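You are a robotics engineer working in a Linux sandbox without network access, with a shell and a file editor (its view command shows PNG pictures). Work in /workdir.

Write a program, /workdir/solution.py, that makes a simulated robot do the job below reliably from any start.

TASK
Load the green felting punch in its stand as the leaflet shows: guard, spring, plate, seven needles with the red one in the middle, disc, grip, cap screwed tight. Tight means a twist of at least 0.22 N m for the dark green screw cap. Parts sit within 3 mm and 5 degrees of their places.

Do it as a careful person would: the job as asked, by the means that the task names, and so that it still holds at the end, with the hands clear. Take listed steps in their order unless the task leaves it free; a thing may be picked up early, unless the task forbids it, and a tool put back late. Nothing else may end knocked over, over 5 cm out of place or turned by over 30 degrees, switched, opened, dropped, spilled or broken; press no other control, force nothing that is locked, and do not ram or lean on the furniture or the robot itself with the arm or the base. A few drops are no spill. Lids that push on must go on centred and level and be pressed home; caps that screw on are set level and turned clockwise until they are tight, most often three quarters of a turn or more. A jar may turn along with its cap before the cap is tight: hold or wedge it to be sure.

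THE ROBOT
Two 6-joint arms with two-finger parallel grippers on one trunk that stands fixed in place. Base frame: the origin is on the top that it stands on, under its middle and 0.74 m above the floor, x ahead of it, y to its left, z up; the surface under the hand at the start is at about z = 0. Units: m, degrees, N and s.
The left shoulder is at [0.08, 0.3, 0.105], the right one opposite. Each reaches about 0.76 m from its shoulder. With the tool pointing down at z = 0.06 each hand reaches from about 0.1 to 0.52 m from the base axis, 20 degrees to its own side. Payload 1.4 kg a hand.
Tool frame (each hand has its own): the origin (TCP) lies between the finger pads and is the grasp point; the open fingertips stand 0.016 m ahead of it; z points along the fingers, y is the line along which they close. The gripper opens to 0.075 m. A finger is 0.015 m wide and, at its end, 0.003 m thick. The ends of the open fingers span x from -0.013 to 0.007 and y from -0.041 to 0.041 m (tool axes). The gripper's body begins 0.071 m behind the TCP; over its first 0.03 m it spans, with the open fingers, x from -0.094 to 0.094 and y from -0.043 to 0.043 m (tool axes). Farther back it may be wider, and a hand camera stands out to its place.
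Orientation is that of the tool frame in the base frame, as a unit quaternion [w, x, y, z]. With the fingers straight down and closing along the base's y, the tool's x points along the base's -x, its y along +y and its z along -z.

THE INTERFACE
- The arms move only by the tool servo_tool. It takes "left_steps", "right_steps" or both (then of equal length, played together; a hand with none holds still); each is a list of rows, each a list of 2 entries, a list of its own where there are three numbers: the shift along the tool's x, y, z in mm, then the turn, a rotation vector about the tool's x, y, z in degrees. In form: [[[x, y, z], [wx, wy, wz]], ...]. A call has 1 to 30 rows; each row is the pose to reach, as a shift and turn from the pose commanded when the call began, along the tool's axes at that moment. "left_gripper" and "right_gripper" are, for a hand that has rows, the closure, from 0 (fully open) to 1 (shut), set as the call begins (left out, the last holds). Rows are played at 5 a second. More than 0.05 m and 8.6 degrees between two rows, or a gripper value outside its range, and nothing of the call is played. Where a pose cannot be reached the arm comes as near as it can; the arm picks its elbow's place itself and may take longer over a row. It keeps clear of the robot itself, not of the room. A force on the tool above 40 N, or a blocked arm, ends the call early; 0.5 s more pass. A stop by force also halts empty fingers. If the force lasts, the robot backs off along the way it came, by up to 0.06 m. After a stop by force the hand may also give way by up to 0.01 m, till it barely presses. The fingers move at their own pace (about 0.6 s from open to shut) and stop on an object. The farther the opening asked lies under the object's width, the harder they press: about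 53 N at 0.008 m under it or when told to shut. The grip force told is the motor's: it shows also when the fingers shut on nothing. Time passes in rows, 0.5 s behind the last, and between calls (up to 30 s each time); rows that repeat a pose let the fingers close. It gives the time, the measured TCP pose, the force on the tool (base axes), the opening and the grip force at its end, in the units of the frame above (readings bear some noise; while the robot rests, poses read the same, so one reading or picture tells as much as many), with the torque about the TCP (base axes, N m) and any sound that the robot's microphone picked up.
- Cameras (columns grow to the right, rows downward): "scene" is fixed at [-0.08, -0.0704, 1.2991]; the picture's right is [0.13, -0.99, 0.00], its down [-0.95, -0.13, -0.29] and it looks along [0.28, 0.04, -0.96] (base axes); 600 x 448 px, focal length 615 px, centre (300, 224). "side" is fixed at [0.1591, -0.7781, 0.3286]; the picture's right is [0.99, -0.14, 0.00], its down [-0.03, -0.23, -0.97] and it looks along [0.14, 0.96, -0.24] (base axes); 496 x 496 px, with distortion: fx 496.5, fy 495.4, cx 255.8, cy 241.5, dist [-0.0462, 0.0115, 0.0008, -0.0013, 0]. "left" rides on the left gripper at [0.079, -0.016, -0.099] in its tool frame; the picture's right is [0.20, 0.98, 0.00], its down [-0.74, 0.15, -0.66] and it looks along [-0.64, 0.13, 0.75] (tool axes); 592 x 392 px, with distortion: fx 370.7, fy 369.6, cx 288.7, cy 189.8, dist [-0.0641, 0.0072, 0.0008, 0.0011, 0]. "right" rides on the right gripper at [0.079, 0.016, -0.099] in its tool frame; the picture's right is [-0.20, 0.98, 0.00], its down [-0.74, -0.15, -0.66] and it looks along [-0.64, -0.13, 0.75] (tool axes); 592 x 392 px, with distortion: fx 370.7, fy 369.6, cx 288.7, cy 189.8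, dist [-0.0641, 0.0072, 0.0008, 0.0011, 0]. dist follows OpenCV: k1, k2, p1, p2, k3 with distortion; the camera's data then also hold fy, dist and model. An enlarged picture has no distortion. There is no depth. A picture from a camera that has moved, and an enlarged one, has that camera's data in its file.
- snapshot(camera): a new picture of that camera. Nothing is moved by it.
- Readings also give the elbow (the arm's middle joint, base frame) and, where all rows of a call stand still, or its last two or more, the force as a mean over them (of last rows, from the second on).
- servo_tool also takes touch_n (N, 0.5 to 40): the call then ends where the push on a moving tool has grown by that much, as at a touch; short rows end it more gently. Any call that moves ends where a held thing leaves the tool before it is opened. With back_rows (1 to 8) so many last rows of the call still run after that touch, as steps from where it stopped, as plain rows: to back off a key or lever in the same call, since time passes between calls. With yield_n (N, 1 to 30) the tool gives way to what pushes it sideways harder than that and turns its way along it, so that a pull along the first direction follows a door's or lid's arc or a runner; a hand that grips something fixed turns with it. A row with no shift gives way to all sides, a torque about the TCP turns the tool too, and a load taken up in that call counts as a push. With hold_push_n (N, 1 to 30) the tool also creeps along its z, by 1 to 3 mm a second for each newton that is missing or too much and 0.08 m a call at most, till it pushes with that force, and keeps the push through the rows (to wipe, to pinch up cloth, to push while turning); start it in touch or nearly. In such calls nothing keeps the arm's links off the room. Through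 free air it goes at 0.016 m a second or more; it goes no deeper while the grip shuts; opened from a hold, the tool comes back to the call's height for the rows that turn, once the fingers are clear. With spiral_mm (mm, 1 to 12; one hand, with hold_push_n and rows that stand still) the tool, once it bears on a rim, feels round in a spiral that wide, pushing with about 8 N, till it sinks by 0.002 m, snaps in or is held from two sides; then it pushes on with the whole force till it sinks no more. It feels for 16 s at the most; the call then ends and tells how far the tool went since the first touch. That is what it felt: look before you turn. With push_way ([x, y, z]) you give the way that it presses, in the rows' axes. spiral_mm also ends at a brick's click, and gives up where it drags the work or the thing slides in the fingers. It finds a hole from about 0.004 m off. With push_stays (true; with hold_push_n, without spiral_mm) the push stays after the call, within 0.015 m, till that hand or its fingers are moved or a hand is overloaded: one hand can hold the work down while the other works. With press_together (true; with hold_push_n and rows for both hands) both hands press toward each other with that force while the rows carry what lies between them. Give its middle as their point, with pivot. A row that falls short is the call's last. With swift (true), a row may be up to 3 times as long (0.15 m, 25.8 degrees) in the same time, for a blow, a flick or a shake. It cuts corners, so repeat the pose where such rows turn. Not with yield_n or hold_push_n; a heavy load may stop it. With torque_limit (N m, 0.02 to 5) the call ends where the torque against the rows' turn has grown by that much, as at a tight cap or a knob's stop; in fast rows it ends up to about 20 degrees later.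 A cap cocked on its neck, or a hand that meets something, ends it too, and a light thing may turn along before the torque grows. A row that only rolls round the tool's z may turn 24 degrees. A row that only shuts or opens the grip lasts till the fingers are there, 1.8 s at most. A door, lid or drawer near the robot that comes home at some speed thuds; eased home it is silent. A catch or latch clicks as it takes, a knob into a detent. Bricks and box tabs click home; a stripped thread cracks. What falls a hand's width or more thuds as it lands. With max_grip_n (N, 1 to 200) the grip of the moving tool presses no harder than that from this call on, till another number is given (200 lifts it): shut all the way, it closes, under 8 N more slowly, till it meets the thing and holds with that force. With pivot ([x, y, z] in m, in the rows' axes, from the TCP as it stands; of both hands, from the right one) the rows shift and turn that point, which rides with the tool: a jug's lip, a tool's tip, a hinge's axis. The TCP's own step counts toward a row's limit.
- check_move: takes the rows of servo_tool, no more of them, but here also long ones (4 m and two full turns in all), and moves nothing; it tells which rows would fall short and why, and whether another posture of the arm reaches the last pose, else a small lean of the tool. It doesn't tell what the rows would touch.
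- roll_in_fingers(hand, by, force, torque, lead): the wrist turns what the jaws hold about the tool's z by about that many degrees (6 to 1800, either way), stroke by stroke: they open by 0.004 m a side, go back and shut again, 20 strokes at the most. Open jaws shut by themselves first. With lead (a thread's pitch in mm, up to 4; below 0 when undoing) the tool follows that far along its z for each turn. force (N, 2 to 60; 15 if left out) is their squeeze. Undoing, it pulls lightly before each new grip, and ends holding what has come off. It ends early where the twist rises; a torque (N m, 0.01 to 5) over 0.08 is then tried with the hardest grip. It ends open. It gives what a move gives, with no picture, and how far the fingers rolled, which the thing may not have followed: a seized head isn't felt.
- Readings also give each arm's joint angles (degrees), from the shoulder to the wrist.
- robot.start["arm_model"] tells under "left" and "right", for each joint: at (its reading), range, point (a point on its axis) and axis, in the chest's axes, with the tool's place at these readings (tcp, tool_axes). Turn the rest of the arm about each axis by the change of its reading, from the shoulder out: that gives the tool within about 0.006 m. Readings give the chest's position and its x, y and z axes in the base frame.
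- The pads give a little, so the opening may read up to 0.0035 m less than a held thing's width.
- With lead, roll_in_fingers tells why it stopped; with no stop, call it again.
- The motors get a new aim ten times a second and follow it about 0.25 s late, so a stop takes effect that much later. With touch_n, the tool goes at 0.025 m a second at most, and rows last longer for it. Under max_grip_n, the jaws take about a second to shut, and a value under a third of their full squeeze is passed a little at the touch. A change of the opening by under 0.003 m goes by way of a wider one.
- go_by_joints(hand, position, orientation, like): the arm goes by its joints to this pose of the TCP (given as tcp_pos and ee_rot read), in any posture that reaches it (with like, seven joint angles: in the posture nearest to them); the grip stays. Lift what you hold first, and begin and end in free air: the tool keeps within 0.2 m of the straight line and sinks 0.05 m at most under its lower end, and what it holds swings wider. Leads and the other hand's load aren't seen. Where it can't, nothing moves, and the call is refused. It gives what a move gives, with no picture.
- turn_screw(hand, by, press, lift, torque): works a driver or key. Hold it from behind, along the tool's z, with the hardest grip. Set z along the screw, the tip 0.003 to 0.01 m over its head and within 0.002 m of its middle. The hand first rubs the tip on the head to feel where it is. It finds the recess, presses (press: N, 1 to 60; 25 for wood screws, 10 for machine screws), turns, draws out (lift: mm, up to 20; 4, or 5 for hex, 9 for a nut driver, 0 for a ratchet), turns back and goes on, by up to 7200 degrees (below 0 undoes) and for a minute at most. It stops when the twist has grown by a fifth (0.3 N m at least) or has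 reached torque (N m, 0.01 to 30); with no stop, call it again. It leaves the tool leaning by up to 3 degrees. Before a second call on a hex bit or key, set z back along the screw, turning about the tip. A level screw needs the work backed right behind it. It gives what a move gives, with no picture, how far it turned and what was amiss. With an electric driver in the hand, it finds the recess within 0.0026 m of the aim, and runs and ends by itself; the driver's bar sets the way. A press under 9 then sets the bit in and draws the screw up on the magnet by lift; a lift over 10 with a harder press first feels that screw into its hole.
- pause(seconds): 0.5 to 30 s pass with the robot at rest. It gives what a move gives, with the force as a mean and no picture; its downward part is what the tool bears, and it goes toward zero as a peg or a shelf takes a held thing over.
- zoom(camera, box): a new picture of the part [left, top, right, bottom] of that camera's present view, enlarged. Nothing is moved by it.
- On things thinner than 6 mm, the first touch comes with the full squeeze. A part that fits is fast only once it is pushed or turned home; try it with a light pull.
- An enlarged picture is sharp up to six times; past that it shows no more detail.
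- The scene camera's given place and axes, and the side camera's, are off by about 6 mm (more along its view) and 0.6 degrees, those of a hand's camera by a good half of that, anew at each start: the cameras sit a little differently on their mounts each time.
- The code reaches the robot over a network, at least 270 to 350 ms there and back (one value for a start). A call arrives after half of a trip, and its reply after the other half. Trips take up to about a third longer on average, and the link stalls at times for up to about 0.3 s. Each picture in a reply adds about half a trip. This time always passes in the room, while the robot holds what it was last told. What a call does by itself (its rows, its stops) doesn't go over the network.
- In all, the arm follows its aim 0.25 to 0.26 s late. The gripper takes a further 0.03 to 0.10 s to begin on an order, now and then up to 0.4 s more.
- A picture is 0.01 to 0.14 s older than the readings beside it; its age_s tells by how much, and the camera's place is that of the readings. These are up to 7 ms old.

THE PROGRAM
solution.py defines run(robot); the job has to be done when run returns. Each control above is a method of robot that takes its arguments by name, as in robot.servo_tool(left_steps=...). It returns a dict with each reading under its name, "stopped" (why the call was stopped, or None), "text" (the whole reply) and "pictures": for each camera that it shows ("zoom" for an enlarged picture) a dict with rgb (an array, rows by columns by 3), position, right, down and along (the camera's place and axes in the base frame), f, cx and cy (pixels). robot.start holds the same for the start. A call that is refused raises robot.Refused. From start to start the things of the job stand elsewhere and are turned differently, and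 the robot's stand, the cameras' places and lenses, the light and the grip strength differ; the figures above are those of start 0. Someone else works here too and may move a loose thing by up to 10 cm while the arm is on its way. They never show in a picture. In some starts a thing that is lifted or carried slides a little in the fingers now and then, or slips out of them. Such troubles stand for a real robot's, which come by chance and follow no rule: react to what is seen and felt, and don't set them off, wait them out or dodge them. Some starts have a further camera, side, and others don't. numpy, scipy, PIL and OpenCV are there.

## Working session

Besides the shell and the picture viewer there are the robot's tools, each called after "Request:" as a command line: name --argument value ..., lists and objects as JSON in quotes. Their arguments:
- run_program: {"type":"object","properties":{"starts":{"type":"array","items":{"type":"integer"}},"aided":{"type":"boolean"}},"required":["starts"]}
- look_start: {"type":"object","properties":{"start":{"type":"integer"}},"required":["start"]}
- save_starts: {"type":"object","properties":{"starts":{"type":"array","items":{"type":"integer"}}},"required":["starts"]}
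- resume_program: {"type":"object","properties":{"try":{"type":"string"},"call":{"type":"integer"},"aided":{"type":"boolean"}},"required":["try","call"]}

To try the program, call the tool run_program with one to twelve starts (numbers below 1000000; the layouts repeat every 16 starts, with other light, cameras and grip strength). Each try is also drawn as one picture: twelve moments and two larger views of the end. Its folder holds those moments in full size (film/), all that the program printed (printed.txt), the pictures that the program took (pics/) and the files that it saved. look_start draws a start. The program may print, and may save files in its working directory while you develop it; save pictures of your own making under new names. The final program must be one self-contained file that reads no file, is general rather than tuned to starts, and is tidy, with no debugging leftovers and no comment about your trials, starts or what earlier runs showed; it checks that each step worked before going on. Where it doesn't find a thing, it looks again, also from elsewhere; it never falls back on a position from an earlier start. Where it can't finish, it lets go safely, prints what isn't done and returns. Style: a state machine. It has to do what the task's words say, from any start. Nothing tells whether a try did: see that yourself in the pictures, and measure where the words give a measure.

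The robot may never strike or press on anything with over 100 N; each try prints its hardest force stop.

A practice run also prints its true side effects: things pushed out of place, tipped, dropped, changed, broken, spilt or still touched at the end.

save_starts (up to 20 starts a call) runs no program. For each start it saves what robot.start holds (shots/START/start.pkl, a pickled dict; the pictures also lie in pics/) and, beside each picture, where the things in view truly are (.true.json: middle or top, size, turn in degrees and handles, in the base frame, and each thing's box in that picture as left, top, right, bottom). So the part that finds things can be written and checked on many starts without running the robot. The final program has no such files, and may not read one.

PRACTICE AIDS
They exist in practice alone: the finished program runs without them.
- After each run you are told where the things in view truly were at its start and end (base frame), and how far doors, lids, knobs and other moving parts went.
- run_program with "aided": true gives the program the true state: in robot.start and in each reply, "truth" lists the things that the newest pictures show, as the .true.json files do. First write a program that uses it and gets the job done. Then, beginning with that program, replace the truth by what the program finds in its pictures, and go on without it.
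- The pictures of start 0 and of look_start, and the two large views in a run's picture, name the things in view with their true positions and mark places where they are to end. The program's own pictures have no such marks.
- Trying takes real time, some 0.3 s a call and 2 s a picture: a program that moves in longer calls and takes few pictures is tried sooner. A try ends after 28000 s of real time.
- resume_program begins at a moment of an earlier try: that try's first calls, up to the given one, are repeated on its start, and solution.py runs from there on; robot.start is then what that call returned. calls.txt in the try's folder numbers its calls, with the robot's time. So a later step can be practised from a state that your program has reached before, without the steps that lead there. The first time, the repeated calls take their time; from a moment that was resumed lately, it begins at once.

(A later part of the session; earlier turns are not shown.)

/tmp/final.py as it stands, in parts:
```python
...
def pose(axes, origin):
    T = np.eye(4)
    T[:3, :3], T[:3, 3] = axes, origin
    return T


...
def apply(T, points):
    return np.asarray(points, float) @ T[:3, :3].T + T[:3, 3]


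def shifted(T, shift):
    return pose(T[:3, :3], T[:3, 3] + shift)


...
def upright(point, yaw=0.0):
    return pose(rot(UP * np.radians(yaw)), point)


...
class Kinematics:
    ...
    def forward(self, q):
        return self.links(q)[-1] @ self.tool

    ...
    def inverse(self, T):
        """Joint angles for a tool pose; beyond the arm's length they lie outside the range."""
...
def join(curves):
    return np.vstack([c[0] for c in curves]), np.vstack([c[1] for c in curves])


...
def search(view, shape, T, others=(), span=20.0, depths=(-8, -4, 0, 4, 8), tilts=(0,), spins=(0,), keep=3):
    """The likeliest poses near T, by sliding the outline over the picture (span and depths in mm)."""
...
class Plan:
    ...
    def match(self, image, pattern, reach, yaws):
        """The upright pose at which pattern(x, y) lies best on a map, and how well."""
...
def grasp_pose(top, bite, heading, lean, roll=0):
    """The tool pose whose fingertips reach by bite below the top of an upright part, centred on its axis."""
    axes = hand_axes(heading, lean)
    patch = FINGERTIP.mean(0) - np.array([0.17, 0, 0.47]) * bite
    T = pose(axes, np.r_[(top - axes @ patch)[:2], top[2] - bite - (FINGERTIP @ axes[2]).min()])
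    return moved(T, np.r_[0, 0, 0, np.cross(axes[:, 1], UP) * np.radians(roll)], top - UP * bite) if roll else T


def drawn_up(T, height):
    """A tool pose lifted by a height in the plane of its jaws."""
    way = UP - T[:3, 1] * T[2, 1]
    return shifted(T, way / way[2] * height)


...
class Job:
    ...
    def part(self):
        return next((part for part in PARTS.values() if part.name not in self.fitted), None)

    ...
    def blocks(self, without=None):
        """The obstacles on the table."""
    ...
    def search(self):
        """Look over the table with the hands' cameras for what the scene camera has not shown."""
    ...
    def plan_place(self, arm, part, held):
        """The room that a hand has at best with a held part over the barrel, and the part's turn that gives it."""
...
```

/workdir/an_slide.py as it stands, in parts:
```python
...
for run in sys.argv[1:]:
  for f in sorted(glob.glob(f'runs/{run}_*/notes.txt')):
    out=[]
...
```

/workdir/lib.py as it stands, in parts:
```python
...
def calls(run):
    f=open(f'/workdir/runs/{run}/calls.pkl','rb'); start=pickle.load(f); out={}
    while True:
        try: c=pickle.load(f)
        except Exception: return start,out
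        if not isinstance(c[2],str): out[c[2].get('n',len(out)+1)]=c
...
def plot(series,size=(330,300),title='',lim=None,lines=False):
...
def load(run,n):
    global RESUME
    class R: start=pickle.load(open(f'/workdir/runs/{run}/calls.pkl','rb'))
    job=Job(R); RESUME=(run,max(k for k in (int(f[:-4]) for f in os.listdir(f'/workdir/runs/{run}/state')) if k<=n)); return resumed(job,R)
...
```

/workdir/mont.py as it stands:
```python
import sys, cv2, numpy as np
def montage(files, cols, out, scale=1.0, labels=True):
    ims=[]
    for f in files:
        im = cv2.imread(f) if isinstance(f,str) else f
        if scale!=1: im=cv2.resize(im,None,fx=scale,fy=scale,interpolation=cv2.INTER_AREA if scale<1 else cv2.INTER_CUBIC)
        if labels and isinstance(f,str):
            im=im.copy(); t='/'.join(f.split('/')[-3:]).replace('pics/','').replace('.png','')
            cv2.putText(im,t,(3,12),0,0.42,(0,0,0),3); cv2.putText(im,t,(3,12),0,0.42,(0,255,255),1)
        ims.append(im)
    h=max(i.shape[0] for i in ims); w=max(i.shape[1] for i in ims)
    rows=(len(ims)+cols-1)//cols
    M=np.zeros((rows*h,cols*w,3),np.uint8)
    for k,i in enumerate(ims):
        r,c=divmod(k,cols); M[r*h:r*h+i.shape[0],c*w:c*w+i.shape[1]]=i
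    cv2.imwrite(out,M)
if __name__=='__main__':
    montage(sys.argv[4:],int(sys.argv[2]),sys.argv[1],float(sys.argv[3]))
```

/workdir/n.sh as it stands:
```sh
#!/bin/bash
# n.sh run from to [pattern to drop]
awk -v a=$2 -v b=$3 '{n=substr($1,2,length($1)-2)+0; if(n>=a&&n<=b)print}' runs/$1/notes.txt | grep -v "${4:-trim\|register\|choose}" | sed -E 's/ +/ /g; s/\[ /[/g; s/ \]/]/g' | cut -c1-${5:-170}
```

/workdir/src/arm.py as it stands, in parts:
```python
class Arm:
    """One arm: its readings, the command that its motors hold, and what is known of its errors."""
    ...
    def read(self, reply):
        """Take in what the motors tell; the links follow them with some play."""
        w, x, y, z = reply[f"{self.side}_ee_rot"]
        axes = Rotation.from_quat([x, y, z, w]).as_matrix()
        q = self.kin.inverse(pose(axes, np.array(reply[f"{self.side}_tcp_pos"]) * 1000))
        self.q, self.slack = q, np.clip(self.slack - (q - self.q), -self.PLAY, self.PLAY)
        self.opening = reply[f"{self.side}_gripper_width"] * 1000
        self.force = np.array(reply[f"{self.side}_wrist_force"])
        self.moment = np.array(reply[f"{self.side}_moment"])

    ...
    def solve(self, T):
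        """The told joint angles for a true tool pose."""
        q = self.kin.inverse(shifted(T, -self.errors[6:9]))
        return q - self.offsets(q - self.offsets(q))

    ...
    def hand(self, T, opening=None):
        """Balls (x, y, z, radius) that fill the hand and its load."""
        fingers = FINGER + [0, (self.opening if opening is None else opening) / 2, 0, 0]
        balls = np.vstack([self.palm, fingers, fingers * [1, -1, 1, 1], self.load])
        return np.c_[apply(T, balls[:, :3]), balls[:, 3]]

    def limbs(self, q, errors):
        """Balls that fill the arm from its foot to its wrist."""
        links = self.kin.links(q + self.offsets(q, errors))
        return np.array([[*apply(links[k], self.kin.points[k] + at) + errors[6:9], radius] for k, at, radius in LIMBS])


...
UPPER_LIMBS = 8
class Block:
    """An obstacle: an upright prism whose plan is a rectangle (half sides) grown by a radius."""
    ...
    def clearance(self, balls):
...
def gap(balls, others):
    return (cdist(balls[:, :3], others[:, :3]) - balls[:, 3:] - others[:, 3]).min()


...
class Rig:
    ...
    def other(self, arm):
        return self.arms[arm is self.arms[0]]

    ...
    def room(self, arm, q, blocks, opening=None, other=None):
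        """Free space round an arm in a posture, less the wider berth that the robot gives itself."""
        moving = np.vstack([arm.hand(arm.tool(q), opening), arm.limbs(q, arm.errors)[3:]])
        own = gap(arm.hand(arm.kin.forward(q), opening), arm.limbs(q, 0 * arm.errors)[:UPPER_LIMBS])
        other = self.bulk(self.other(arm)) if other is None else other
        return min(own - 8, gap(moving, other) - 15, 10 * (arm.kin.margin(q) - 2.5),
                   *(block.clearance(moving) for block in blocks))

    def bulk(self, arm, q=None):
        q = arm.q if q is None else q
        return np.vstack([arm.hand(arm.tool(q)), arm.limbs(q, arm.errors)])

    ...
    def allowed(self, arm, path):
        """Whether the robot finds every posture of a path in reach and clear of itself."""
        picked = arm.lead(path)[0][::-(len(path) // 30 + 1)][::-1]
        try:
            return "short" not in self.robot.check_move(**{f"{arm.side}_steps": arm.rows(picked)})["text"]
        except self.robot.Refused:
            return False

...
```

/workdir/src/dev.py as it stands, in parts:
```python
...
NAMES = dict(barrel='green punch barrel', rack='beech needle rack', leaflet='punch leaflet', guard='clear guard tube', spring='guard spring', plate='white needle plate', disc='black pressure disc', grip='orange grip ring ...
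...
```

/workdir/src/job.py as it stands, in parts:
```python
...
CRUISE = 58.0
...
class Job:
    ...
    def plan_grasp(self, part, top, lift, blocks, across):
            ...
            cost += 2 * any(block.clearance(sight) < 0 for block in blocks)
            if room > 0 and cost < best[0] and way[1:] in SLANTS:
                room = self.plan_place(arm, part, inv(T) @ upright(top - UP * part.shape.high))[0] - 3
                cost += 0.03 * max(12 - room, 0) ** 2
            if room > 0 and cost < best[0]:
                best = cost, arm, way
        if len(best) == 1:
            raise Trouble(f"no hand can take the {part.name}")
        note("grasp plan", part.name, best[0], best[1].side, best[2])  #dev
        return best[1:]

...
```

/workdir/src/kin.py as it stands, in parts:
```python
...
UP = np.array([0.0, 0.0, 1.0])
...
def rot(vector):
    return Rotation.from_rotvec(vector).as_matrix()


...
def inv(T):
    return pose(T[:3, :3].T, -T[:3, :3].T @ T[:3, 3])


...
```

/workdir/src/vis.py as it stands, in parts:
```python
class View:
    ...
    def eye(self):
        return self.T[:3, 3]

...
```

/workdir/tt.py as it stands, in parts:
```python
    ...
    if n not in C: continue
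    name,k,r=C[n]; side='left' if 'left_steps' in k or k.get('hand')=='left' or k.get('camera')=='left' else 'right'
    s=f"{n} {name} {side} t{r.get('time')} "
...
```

```bash
cd /workdir && cat > an_trueslide.py <<'EOF'
from lib import *
import re
for d in sorted(sum((glob.glob(f'runs/{r}_start*') for r in sys.argv[1:]),[])):
    run=d[5:]; start,C=calls(run); out=[]; L=open(d+'/notes.txt').read().split('\n')
    for i,l in enumerate(L):
        m=re.match(r'\[(\d+)\] gripped',l)
        if not m: continue
        n0=int(m[1]); g=[x for x in L[:i] if 'grasp plan' in x][-1]; side='left' if ' left ' in g else 'right'; name=re.search(r'plan (.*?) [\d.]+ (left|right)',g)[1]
        def tool(r):
            w,x,y,z=r[side+'_ee_rot']; return pose(Rotation.from_quat([x,y,z,w]).as_matrix(),np.array(r[side+'_tcp_pos'])*1000)
        prev=None
        for n in range(n0,n0+60):
            if n not in C: break
            c=C[n]; r=c[2]
            if n>n0 and side+'_gripper' in c[1]: break
            if side+'_tcp_pos' not in r: continue
            T=tool(r); ts=[t for t in r.get('truth') or [] if (t['name']==NAMES.get(name) or 'needle' in name and 'topped' in t['name'])]
            if not ts: continue
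            p=min((apply(inv(T),np.array(t['centre'])*1000) for t in ts),key=lambda p:np.linalg.norm(p-(prev if prev is not None else [15,0,45])))
            if prev is not None and np.linalg.norm(p-prev)>3.5 and abs((p-prev)[2])>3: out.append(f"{name}@{n0}+{n-n0}:{np.round(p-prev).astype(int).tolist()}")
            if prev is not None and np.linalg.norm(p-prev)>30: break
            prev=p
    print(run,' '.join(out).replace(', ',','))
EOF
python3 an_trueslide.py 017 024 025 | cut -c1-260
```

```text
017_start44 
017_start45 cap@550+6:[-4,3,4]
017_start46 
017_start47 guard@78+6:[1,2,4]
017_start48 needle 4@363+8:[0,2,4]
017_start49 
017_start50 red needle@178+8:[-2,-3,4]
017_start52 guard@78+6:[0,1,4] spring@116+4:[9,-10,-6]
017_start56 
017_start57 needle 5@385+8:[0,-2,3] needle 6@423+8:[0,-3,4]
017_start58 
017_start59 plate@147+6:[-14,-2,6] red needle@200+8:[-8,0,5] needle 3@321+9:[-7,-1,4] needle 4@360+8:[-8,-2,5] needle 5@397+8:[-7,-4,5] needle 6@444+8:[-6,-5,6]
024_start52 guard@79+6:[-1,1,4] red needle@237+1:[4,0,10] red needle@237+3:[-19,28,-6] needle 4@403+8:[1,2,3] needle 5@443+8:[1,2,4] needle 6@481+8:[1,2,4] disc@561+7:[-13,-3,3] grip@594+6:[-5,17,4]
024_start58 spring@120+6:[153,16,80] spring@152+4:[8,-3,-6] plate@252+4:[6,1,-10] red needle@306+1:[5,1,14] red needle@306+3:[-24,26,-10] disc@583+3:[-12,19,-6] disc@600+4:[8,-1,-6] cap@698+3:[-14,-5,6]
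024_start60 
024_start61 grip@510+6:[-3,-1,3] cap@552+6:[-3,5,4]
024_start62 needle 3@340+8:[-5,-3,4] needle 4@381+8:[-6,-5,3] needle 5@422+8:[-6,-5,4] needle 6@462+8:[-6,-7,4] cap@579+3:[-5,4,5]
024_start63 plate@176+6:[2,0,3] needle 5@415+8:[0,0,4] needle 6@453+8:[1,1,3]
024_start64 needle 5@390+8:[1,0,4] needle 6@427+8:[1,1,3]
024_start65 
024_start66 plate@148+6:[-2,-8,4] red needle@189+8:[-4,-2,5] needle 3@310+9:[-4,-2,4] needle 4@347+8:[-4,-3,5] needle 5@383+8:[-2,-3,4] needle 6@422+8:[-2,-5,4]
024_start67 
024_start70 
024_start71 spring@156+7:[2,-1,6] plate@205+6:[-8,-5,7] red needle@244+8:[-4,-5,7] needle 1@281+8:[-3,-4,4] needle 2@317+8:[-3,-4,5] needle 3@356+8:[-4,-6,5] needle 4@397+8:[-6,-5,7] needle 5@440+8:[-6,-9,7] needle 6@487+8:[-6,-9,8] disc@548+7:[-9,2,4] cap@646
025_start72 
025_start73 needle 5@387+8:[1,-1,4]
025_start74 plate@184+4:[6,0,-10] red needle@238+1:[6,0,15] red needle@238+3:[-25,25,-9] cap@655+3:[-14,-5,3]
025_start75 plate@147+6:[-14,-1,7] red needle@192+8:[-8,-2,6] needle 3@318+9:[-7,-1,6] needle 4@363+8:[-7,-2,5] needle 5@401+8:[-8,-4,6] needle 6@438+8:[-6,-5,6] cap@579+4:[6,-13,-6]
025_start76 cap@609+3:[-12,-8,4]
025_start77 grip@513+6:[-6,0,3] cap@547+6:[-4,3,3]
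025_start78 red needle@193+8:[-4,-4,3] needle 2@281+9:[-4,-3,3] needle 3@320+8:[-5,-3,4] needle 4@364+8:[-6,-5,3] needle 5@405+8:[-6,-4,4] needle 6@442+8:[-6,-7,5]
025_start79 guard@79+6:[2,3,3] plate@158+6:[2,-1,3] needle 4@355+8:[1,-1,3] needle 5@390+8:[1,1,4]
025_start81 
025_start84 guard@80+6:[0,1,4] spring@119+4:[15,-5,-7] red needle@206+1:[5,0,13] red needle@206+3:[-19,27,-9] needle 3@330+9:[1,3,3] disc@500+7:[8,10,-5] grip@541+6:[-6,17,4]
025_start85 plate@149+6:[15,-2,-4] cap@550+3:[146,162,114]
025_start86 
```

```bash
cd /workdir && python3 - <<'EOF'
from lib import *
run='025_start86'; start,C=calls(run); job=load(run,146); arm=job.rig.arms[0]; rig=job.rig
print(arm.errors,job.rig.arms[1].errors[6:9], job.places['plate'][:3,3])
cmd=arm.kin.forward(arm.command)
for n in list(range(147,153))+[155,163,168,181]:
    c=C[n]; q=arm.kin.inverse(cmd@pose(rot(np.radians(c[1]['left_steps'][-1][1])),c[1]['left_steps'][-1][0]))
    print(n,c[0],len(c[1]['left_steps']),q.round(0),c[2]['text'][:330].replace('\n',' '))
job=load(run,303); arm=job.rig.arms[0]; print(arm.q,arm.tool()[:3,3],job.rig.room(arm,arm.q,job.blocks()))
for n in (291,292,293): print(n,C[n][0],C[n][2]['text'][:300])
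print([(n,c[0]) for n,c in C.items() if 146<n<300 and c[0] not in('check_move','zoom')])
EOF
```

```text
[-1.09  0.54 -0.4   0.66 -1.87 -0.41 -2.76  2.81 -1.99 -0.06] [-10.82  -5.62  -4.66] [ 11. 159.   0.]
147 servo_tool 2 [65. 10. 92. 57. 91. -0.] time: 218.9 left_tcp_pos: [0.2168, -0.0271, 0.1341] left_ee_rot: [0.159, 0.526, 0.83, -0.092] left_wrist_force: [0.2, -1.0, 0.7] left_moment: [0.03, 0.01, -0.02] left_gripper_width: 0.0509 left_grasp_force: 0.2 left_joint angles: [64.8, 9.9, 0.0, 91.7, 57.3, 90.9, -0.1] left_elbow: [0.088, 0.241, 0.3649] right_tcp_pos: [0.094, -
148 check_move 17 [115. -38. 140.  62. 107.  42.] every row is in reach
149 servo_tool 19 [115. -38. 140.  62. 107.  42.] time: 223.9 left_tcp_pos: [0.0127, 0.1592, 0.0776] left_ee_rot: [0.158, 0.567, 0.802, -0.107] left_wrist_force: [1.3, 0.6, 2.1] left_mean force: [0.6, -0.31, 2.44] left_moment: [0.09, 0.01, -0.04] left_gripper_width: 0.0509 left_grasp_force: 0.0 left_joint angles: [114.8, -37.0, 0.0, 139.9, 61.3, 105.5, 42.1] left_elbow: [0.1178Traceback (most recent call last):
  File "<stdin>", line 6, in <module>
KeyError: 'left_steps'
```

```bash
cd /workdir && python3 - <<'EOF'
from lib import *
run='025_start86'; start,C=calls(run)
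for n in range(150,197):
    c=C[n]
    if c[0]=='check_move' and 'every row' not in c[2]['text']: print(n,len(list(c[1].values())[0]),c[2]['text'][:170].replace('\n',' ').replace('the arm would meet','AWM').replace('left hand out of reach, approached as far as the arm can:',''))
job=load(run,303); arm=job.rig.arms[0]; print(arm.q,arm.tool()[:3,3],job.rig.room(arm,arm.q,job.blocks()))
print([(n,c[0],c[2]['text'][:100]) for n,c in C.items() if 290<n<297 and c[0]=='check_move'])
EOF
```

```text
151 9 left hand would fall short: row 2, 4, 5, 6 (row 2: AWM the robot's body; short by 0.006 m and 0.0 degrees; another posture of the arm reaches the last pose
159 9 left hand would fall short: row 4, 5 (row 4: AWM the robot's body; short by 0.012 m and 0.0 degrees; another posture of the arm reaches the last pose)
167 9 left hand would fall short: row 5 (row 5: AWM the robot's body; short by 0.003 m and 0.0 degrees; another posture of the arm reaches the last pose)
172 9 left hand would fall short: row 2, 4, 5, 6, 9 (row 2: AWM the robot's body; short by 0.014 m and 0.0 degrees; no clear posture reaches the last pose from h
177 9 left hand would fall short: row 4, 5 (row 4: AWM the robot's body; short by 0.003 m and 0.0 degrees; another posture of the arm reaches the last pose)
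186 9 left hand would fall short: row 2, 4, 5 (row 2: AWM the robot's body; short by 0.006 m and 0.0 degrees; another posture of the arm reaches the last pose)
191 9 left hand would fall short: row 2, 4, 5, 6 (row 2: AWM the robot's body; short by 0.006 m and 0.0 degrees; another posture of the arm reaches the last pose
196 9 left hand would fall short: row 4, 5 (row 4: AWM the robot's body; short by 0.014 m and 0.0 degrees; another posture of the arm reaches the last pose)
[ 112.79  -27.68  134.94   75.23   82.57 -108.67] [ 14.61 156.69  76.55] 21.6893885365486
[(292, 'check_move', 'left hand would fall short: row 15 (row 15: joint 4 at its end (1 is at the shoulder); short by 0.02'), (293, 'check_move', 'left hand would fall short: row 15 (row 15: joint 4 at its end (1 is at the shoulder); short by 0.02'), (294, 'check_move', 'left hand would fall short: row 15 (row 15: joint 4 at its end (1 is at the shoulder); short by 0.02'), (295, 'check_move', 'left hand would fall short: row 16 (row 16: joint 4 at its end (1 is at the shoulder); short by 0.02'), (296, 'check_move', 'left hand would fall short: row 16 (row 16: joint 4 at its end (1 is at the shoulder); short by 0.02')]
```

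```bash
cd /workdir && cat > an_body.py <<'EOF'
from lib import *
import re
D=[]
for d in sorted(sum((glob.glob(f'runs/{r}_start*') for r in sys.argv[1:]),[])):
    run=d[5:]; start,C=calls(run); A={s:Arm(s,start) for s in('left','right')}; cmd={s:a.kin.forward(a.q) for s,a in A.items()}; w={s:75 for s in A}
    for n,(name,k,r) in C.items():
        if name=='go_by_joints':
            o=k['orientation']; cmd[k['hand']]=pose(Rotation.from_quat(o[1:]+o[:1]).as_matrix(),np.array(k['position'])*1000)
        for s in A:
            if s+'_gripper_width' in r: w[s]=r[s+'_gripper_width']*1000
            rows=k.get(s+'_steps')
            if not rows: continue
            P=[cmd[s]@pose(rot(np.radians(b)),a) for a,b in rows]
            if name=='servo_tool': cmd[s]=P[-1]
            else:
                m=re.search(r'short: row ([\d, ]+?) \(row (\d+): (.*?); short by ([\d.]+)',r['text'])
                if m and 'body' not in m[3]: continue
                bad=[int(x) for x in m[1].split(',')] if m else []
                for i,T in enumerate(P):
                    if bad and i+1>bad[0] and len(P)!=9: break
                    D.append((run,n,i+1,s,A[s].kin.inverse(T),w[s],i+1 in bad,float(m[4])*1000 if bad and i+1==bad[0] else -1))
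pickle.dump(D,open('BODY.pkl','wb'))
print(len(D),sum(d[6] for d in D))
EOF
python3 an_body.py 017 024 025; cat > an_body2.py <<'EOF'
from lib import *
D=pickle.load(open('BODY.pkl','rb')); start=calls('025_start86')[0]; A={s:Arm(s,start) for s in('left','right')}
M=[Block(np.eye(4), (0, 0), 48, 45), Block(np.eye(4), (0, 0), 38, 115),Block(shifted(np.eye(4), [-70, 0, 0]), (65, 0), 26, 900)]
F=[]
for run,n,i,s,q,w,bad,short in D:
    a=A[s]; h=a.hand(a.kin.forward(q),w); L=a.limbs(q,0*a.errors); mv=np.vstack([h,L[3:]])
    F.append([gap(h,L[:UPPER_LIMBS]),*[b.clearance(mv) for b in M],bad,short])
F=np.array(F); pickle.dump(F,open('BODYF.pkl','wb'))
for d,f in zip(D,F):
    if f[4] and f[5]>=0: print(d[0][1:3]+d[0][-3:],d[1],d[3][0],d[4].round().astype(int),f.round().astype(int))
ok=F[F[:,4]==0]; print(np.sort(ok[:,:4],0)[[0,3,10,30,100]].round())
EOF
python3 an_body2.py | sed -E 's/ +/ /g' | awk 'NR%2==1 || /^ ?\[/'
```

```text
25040 147
17t59 552 r [ 39 -35 149 59 94 40] [ 16 156 146 157 1 5]
24t58 183 l [ 42 -45 153 59 104 52] [ 4 142 136 149 1 8]
24t58 193 l [ 44 -37 150 64 109 86] [ 10 114 102 116 1 7]
24t58 203 l [ 42 -45 153 58 104 52] [ 4 142 137 150 1 7]
24t58 213 l [ 60 -34 150 68 117 104] [ 9 91 84 99 1 13]
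24t58 238 l [ 44 -38 150 64 109 86] [ 10 115 103 117 1 6]
24t61 74 l [ 25 -30 146 44 95 12] [ 8 204 200 214 1 6]
24t70 148 l [116 -35 150 50 105 44] [27 77 57 59 1 6]
24t70 164 l [127 -42 154 50 117 52] [21 85 77 86 1 11]
24t70 177 l [119 -24 145 66 110 109] [34 81 76 53 1 16]
24t71 195 l [ 13 -22 145 41 80 -24] [ 6 239 230 237 1 7]
25t72 147 l [ 37 -41 151 57 105 55] [ 13 141 132 146 1 8]
25t74 156 l [ 41 -37 150 63 107 83] [ 11 118 106 120 1 4]
25t74 166 l [ 36 -42 152 59 100 47] [ 6 149 142 154 1 7]
25t75 558 r [ 39 -35 149 59 93 40] [ 15 157 147 158 1 14]
25t77 74 l [ 23 -28 145 43 94 9] [ 8 211 207 221 1 3]
25t77 504 r [ 41 -21 146 39 79 -24] [ 5 157 161 177 1 4]
25t85 571 r [ 79 -6 115 59 72 -68] [160 56 33 12 1 10]
25t85 573 r [ 79 -19 115 59 72 -68] [160 103 54 23 1 20]
25t85 575 r [ 79 -19 115 59 72 -68] [160 103 54 23 1 20]
25t85 579 r [ 79 -6 115 59 72 -68] [160 56 33 12 1 10]
25t85 581 r [ 79 -6 115 59 72 -68] [160 56 33 12 1 10]
25t85 587 l [ 84 5 120 32 83 -18] [131 4 2 19 1 9]
25t85 597 r [ 79 -1 103 71 77 -66] [161 91 57 16 1 14]
25t85 599 r [ 79 -1 103 71 77 -66] [161 91 57 16 1 14]
25t85 604 r [ 79 -1 103 71 77 -66] [161 91 57 16 1 14]
25t85 606 r [ 79 -1 103 71 77 -66] [161 91 57 16 1 14]
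25t86 151 l [114 -35 151 49 106 43] [25 73 55 57 1 6]
25t86 167 l [107 -29 148 52 97 26] [13 75 49 34 1 3]
25t86 177 l [114 -23 145 63 112 104] [44 69 63 39 1 3]
25t86 191 l [115 -35 151 49 106 41] [23 76 57 58 1 6]
25t86 213 l [ 96 -34 137 64 75 -55] [44 80 67 42 1 27]
25t86 215 l [ 91 -41 136 64 75 -53] [46 93 79 67 1 27]
25t86 217 l [ 91 -40 135 64 75 -53] [46 93 79 67 1 28]
25t86 221 l [ 96 -34 137 64 75 -55] [44 80 67 42 1 28]
25t86 223 l [ 96 -34 137 64 75 -55] [44 80 67 43 1 28]
25t86 255 l [102 -26 146 58 101 80] [41 69 60 30 1 8]
25t86 265 l [139 -47 159 51 129 63] [ 17 88 96 104 1 20]
25t86 275 l [ 77 -35 154 56 51 -82] [21 79 80 91 1 22]
25t86 286 l [142 -27 140 76 132 104] [36 84 87 95 1 16]
25t86 288 l [142 -45 140 76 132 104] [ 36 101 88 100 1 14]
25t86 290 l [142 -45 140 76 132 104] [ 36 101 88 100 1 14]
[[-34. 8. 3. -4.]
 [-28. 12. 4. 1.]
 [ 6. 23. 12. 6.]
 [ 9. 34. 18. 10.]
 [ 15. 46. 34. 17.]]
```

```bash
cd /workdir && python3 - <<'EOF'
from lib import *
D=pickle.load(open('BODY.pkl','rb')); F=pickle.load(open('BODYF.pkl','rb')); Q=np.array([d[4] for d in D]); bad=F[:,4]>0
sel=Q[:,2]>135
ims=[plot([np.c_[Q[sel&~bad,2],X[sel&~bad]],np.c_[Q[sel&bad,2],X[sel&bad]]],title=t,size=(400,330)) for X,t in ((np.minimum(F[:,0],60),'own gap'),(Q[:,1],'q1'),(Q[:,3],'q3'))]
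cv2.imwrite('v/m.png',np.hstack(ims))
EOF
```

```text
(no output)
```

View /workdir/v/m.png

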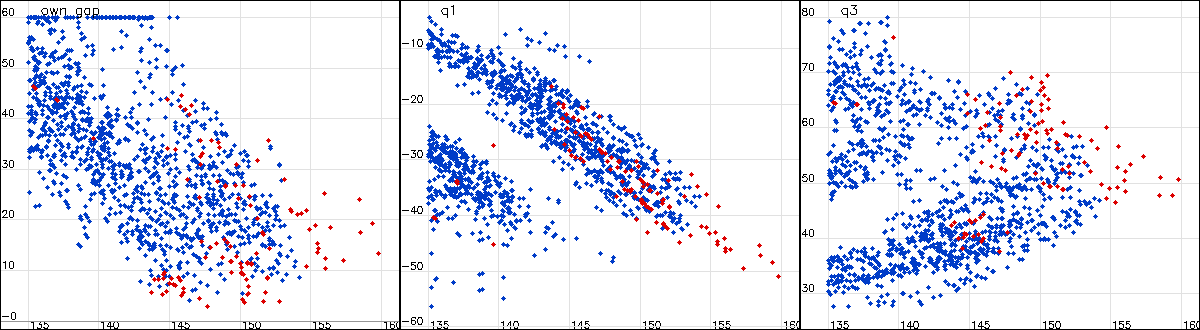

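```bash
cd /workdir && python3 - <<'EOF'
from lib import *
job=load('025_start86',146); rig=job.rig; part=job.part; top=apply(job.places['plate'],UP*25); blocks=job.blocks('plate')
print({k:v[:2,3].round() for k,v in job.places.items()})
for arm,hs in ((rig.arms[0],range(-150,-60,10)),(rig.arms[1],range(70,130,10))):
  for h in hs:
    for lean in (10,20,30):
        T=grasp_pose(top,part.bite,h,lean); other=rig.other(arm); P=[arm.solve(drawn_up(T,x)) for x in (0,CRUISE)]
        print(arm.side[0],h,lean,round(min(map(arm.kin.margin,P))),round(min(rig.room(arm,q,blocks,51,rig.bulk(other,other.rest)) for q in P)),round(job.plan_place(arm,part,inv(T)@upright(top-UP*25))[0]),end=' | ')
    print(P[0].round())
EOF
```

```text
{'leaflet': array([340.,  82.]), 'barrel': array([217., -29.]), 'rack': array([258., 191.]), 'grip': array([ 372., -198.]), 'cap': array([284., -56.]), 'plate': array([ 11., 159.]), 'disc': array([ 86., -64.])}
l -150 10 20 7 12 | l -150 20 22 4 15 | l -150 30 22 7 15 | [ 91. -42. 153.  52.  66. -56.]
l -140 10 21 -9 12 | l -140 20 24 -16 15 | l -140 30 21 -15 15 | [ 94. -46. 154.  49.  70. -42.]
l -130 10 22 -23 11 | l -130 20 25 -34 15 | l -130 30 19 -37 15 | [ 98. -50. 156.  47.  76. -29.]
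l -120 10 23 -30 11 | l -120 20 24 -48 15 | l -120 30 18 -57 15 | [103. -52. 157.  46.  83. -16.]
l -110 10 23 -28 12 | l -110 20 24 -46 15 | l -110 30 18 -53 15 | [108. -54. 157.  46.  90.  -2.]
l -100 10 23 -17 12 | l -100 20 24 -30 15 | l -100 30 18 -33 15 | [113. -53. 157.  46.  98.  11.]
l -90 10 22 -2 12 | l -90 20 24 -11 15 | l -90 30 19 -21 15 | [118. -51. 156.  47. 105.  24.]
l -80 10 22 14 12 | l -80 20 25 4 15 | l -80 30 20 -5 15 | [122. -48. 155.  48. 111.  37.]
l -70 10 21 26 11 | l -70 20 23 18 15 | l -70 30 21 12 15 | [125. -44. 154.  51. 116.  51.]
r 70 10 6 -30 12 | r 70 20 25 -34 15 | r 70 30 41 -44 15 | [ 99.  28.  93.  34. 106.  18.]
r 80 10 6 -30 13 | r 80 20 27 -32 15 | r 80 30 44 -38 15 | [ 98.  27.  95.  31. 101.   8.]
r 90 10 7 -29 13 | r 90 20 28 -29 15 | r 90 30 46 -34 15 | [96. 26. 96. 30. 95. -1.]
r 100 10 7 -29 13 | r 100 20 28 -27 15 | r 100 30 45 -26 15 | [ 95.  26.  96.  30.  90. -11.]
r 110 10 6 -27 12 | r 110 20 27 -24 15 | r 110 30 44 -18 15 | [ 94.  27.  95.  32.  84. -21.]
r 120 10 6 -28 12 | r 120 20 25 -22 15 | r 120 30 41 -11 15 | [ 93.  28.  93.  34.  79. -31.]
```

```bash
cd /workdir && python3 - <<'EOF'
from lib import *
S=set()
for run in ('025_start85','025_start86','024_start58','024_start70'):
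    for n,c in calls(run)[1].items():
        if c[0]=='check_move': S.add(c[2]['text'].split('(')[0])
print(sorted(S,key=len)[-4:],sorted(S,key=len)[:2])
EOF
grep -h "grasp plan plate\|seen plate" runs/*_start{6,22,38,54,70}/notes.txt 2>/dev/null | cut -c1-70 | tr '\n' ';'; ./n.sh 025_start73 505 517 trim 170; ./n.sh 025_start76 280 304 'trim\|register' 170
```

```text
['left hand would fall short: row 15, 16, 17, 18, 19 ', 'left hand would fall short: row 2, 4, 5, 6, 7, 8, 9 ', 'left hand would fall short: row 16, 17, 18, 19, 20, 21 ', 'left hand would fall short: row 15, 16, 17, 18, 19, 20 '] ['every row is in reach', 'left hand would fall short: row 6 ']
[150] grasp plan plate 1.61 left (-160, 20, 0);[156] seen plate [-2.91 -1.33  1.12] 0.6 0.87;[143] grasp plan plate 1.47 left (-70, 20, 0);[148] grasp plan plate 1.53 left (-160, 20, 0);[151] grasp plan plate 2.47 left (-40, 20, 0);[156] grasp plan plate 2.53 left (170, 20, 0);[159] grasp plan plate 3.47 left (-70, 30, 0);[164] grasp plan plate 3.51 left (-80, 10, 0);[169] grasp plan plate 3.53 left (-160, 30, 0);[172] grasp plan plate 3.84 left (-10, 20, 0);[192] grasp plan plate 1.17 left (-110, 20, 0);[198] seen plate [-4.25 -3.04  3.09] 0.98 0.89;[509] STATE insert grip t 720.5
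[510] register right [0.68 -2.25 -0.24] 0.6
[511] register left [-0.61 -0.26 -0.41] 0.65
[511] measure grip foot [1.86 -0.6 137.74] tilt [-0.57 -0.34] change [0.7 0.55 -0.26] [0.66 0.66] 48.3 TRUE [0. 0.] t1 z[0.138, 0.159]
[513] register right [-0.83 -0.67 1.37] 0.6
[514] register left [-0.02 -0.07 -0.02] 0.65
[514] measure grip foot [-0.66 -0.63 121.76] tilt [-0.13 0.32] change [0.42 0.29 -0.38] [0.52 0.51] 48.3 TRUE [-2. 0.] t0 z[0.121, 0.142]
[515] lowered [0.13 0.44 104.96] [1.4 3.5 7.1]
[516] register right [-1.05 -1.39 -1.75] 0.52
[517] register left [-0.38 0.87 -0.18] 0.53
[517] measure grip foot [-0.54 -0.36 101.59] tilt [0.09 0.14] change [0.38 0.58 -1.61] [0.7 0.62] 48.3 TRUE [-1. 0.] t1 z[0.101, 0.122]
[517] TROUBLE insert the grip does not go in
[517] STATE recover grip t 730.0
[286] STATE insert needle 2 t 404.6
[288] measure needle 2 foot [-2.68 2.17 114.38] tilt [5.6 -7.77] change [-9.27 13.07 4.16] [0.65 0.25] 0.7 TRUE [-1. -3.] t1 z[0.122, 0.202]
[288] TROUBLE insert the needle 2 is not seen in the hand
[288] STATE recover needle 2 t 404.6
[289] STATE carry needle 2 t 408.0
[289] place room 10.93
[298] STATE insert needle 2 t 417.9
[300] measure needle 2 foot [-7.88 11.52 127.32] tilt [2.78 -4.07] change [-6.08 8.64 3.26] [0.68 0.34] 0.7 
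[304] measure needle 2 foot [1.47 -2.07 108.14] tilt [-2.83 4.46] change [5.73 -8.45 -2.02] [0.59 0.7] 0.7 TRUE [-1. -1.] t5 z[0.109, 0.188]
```

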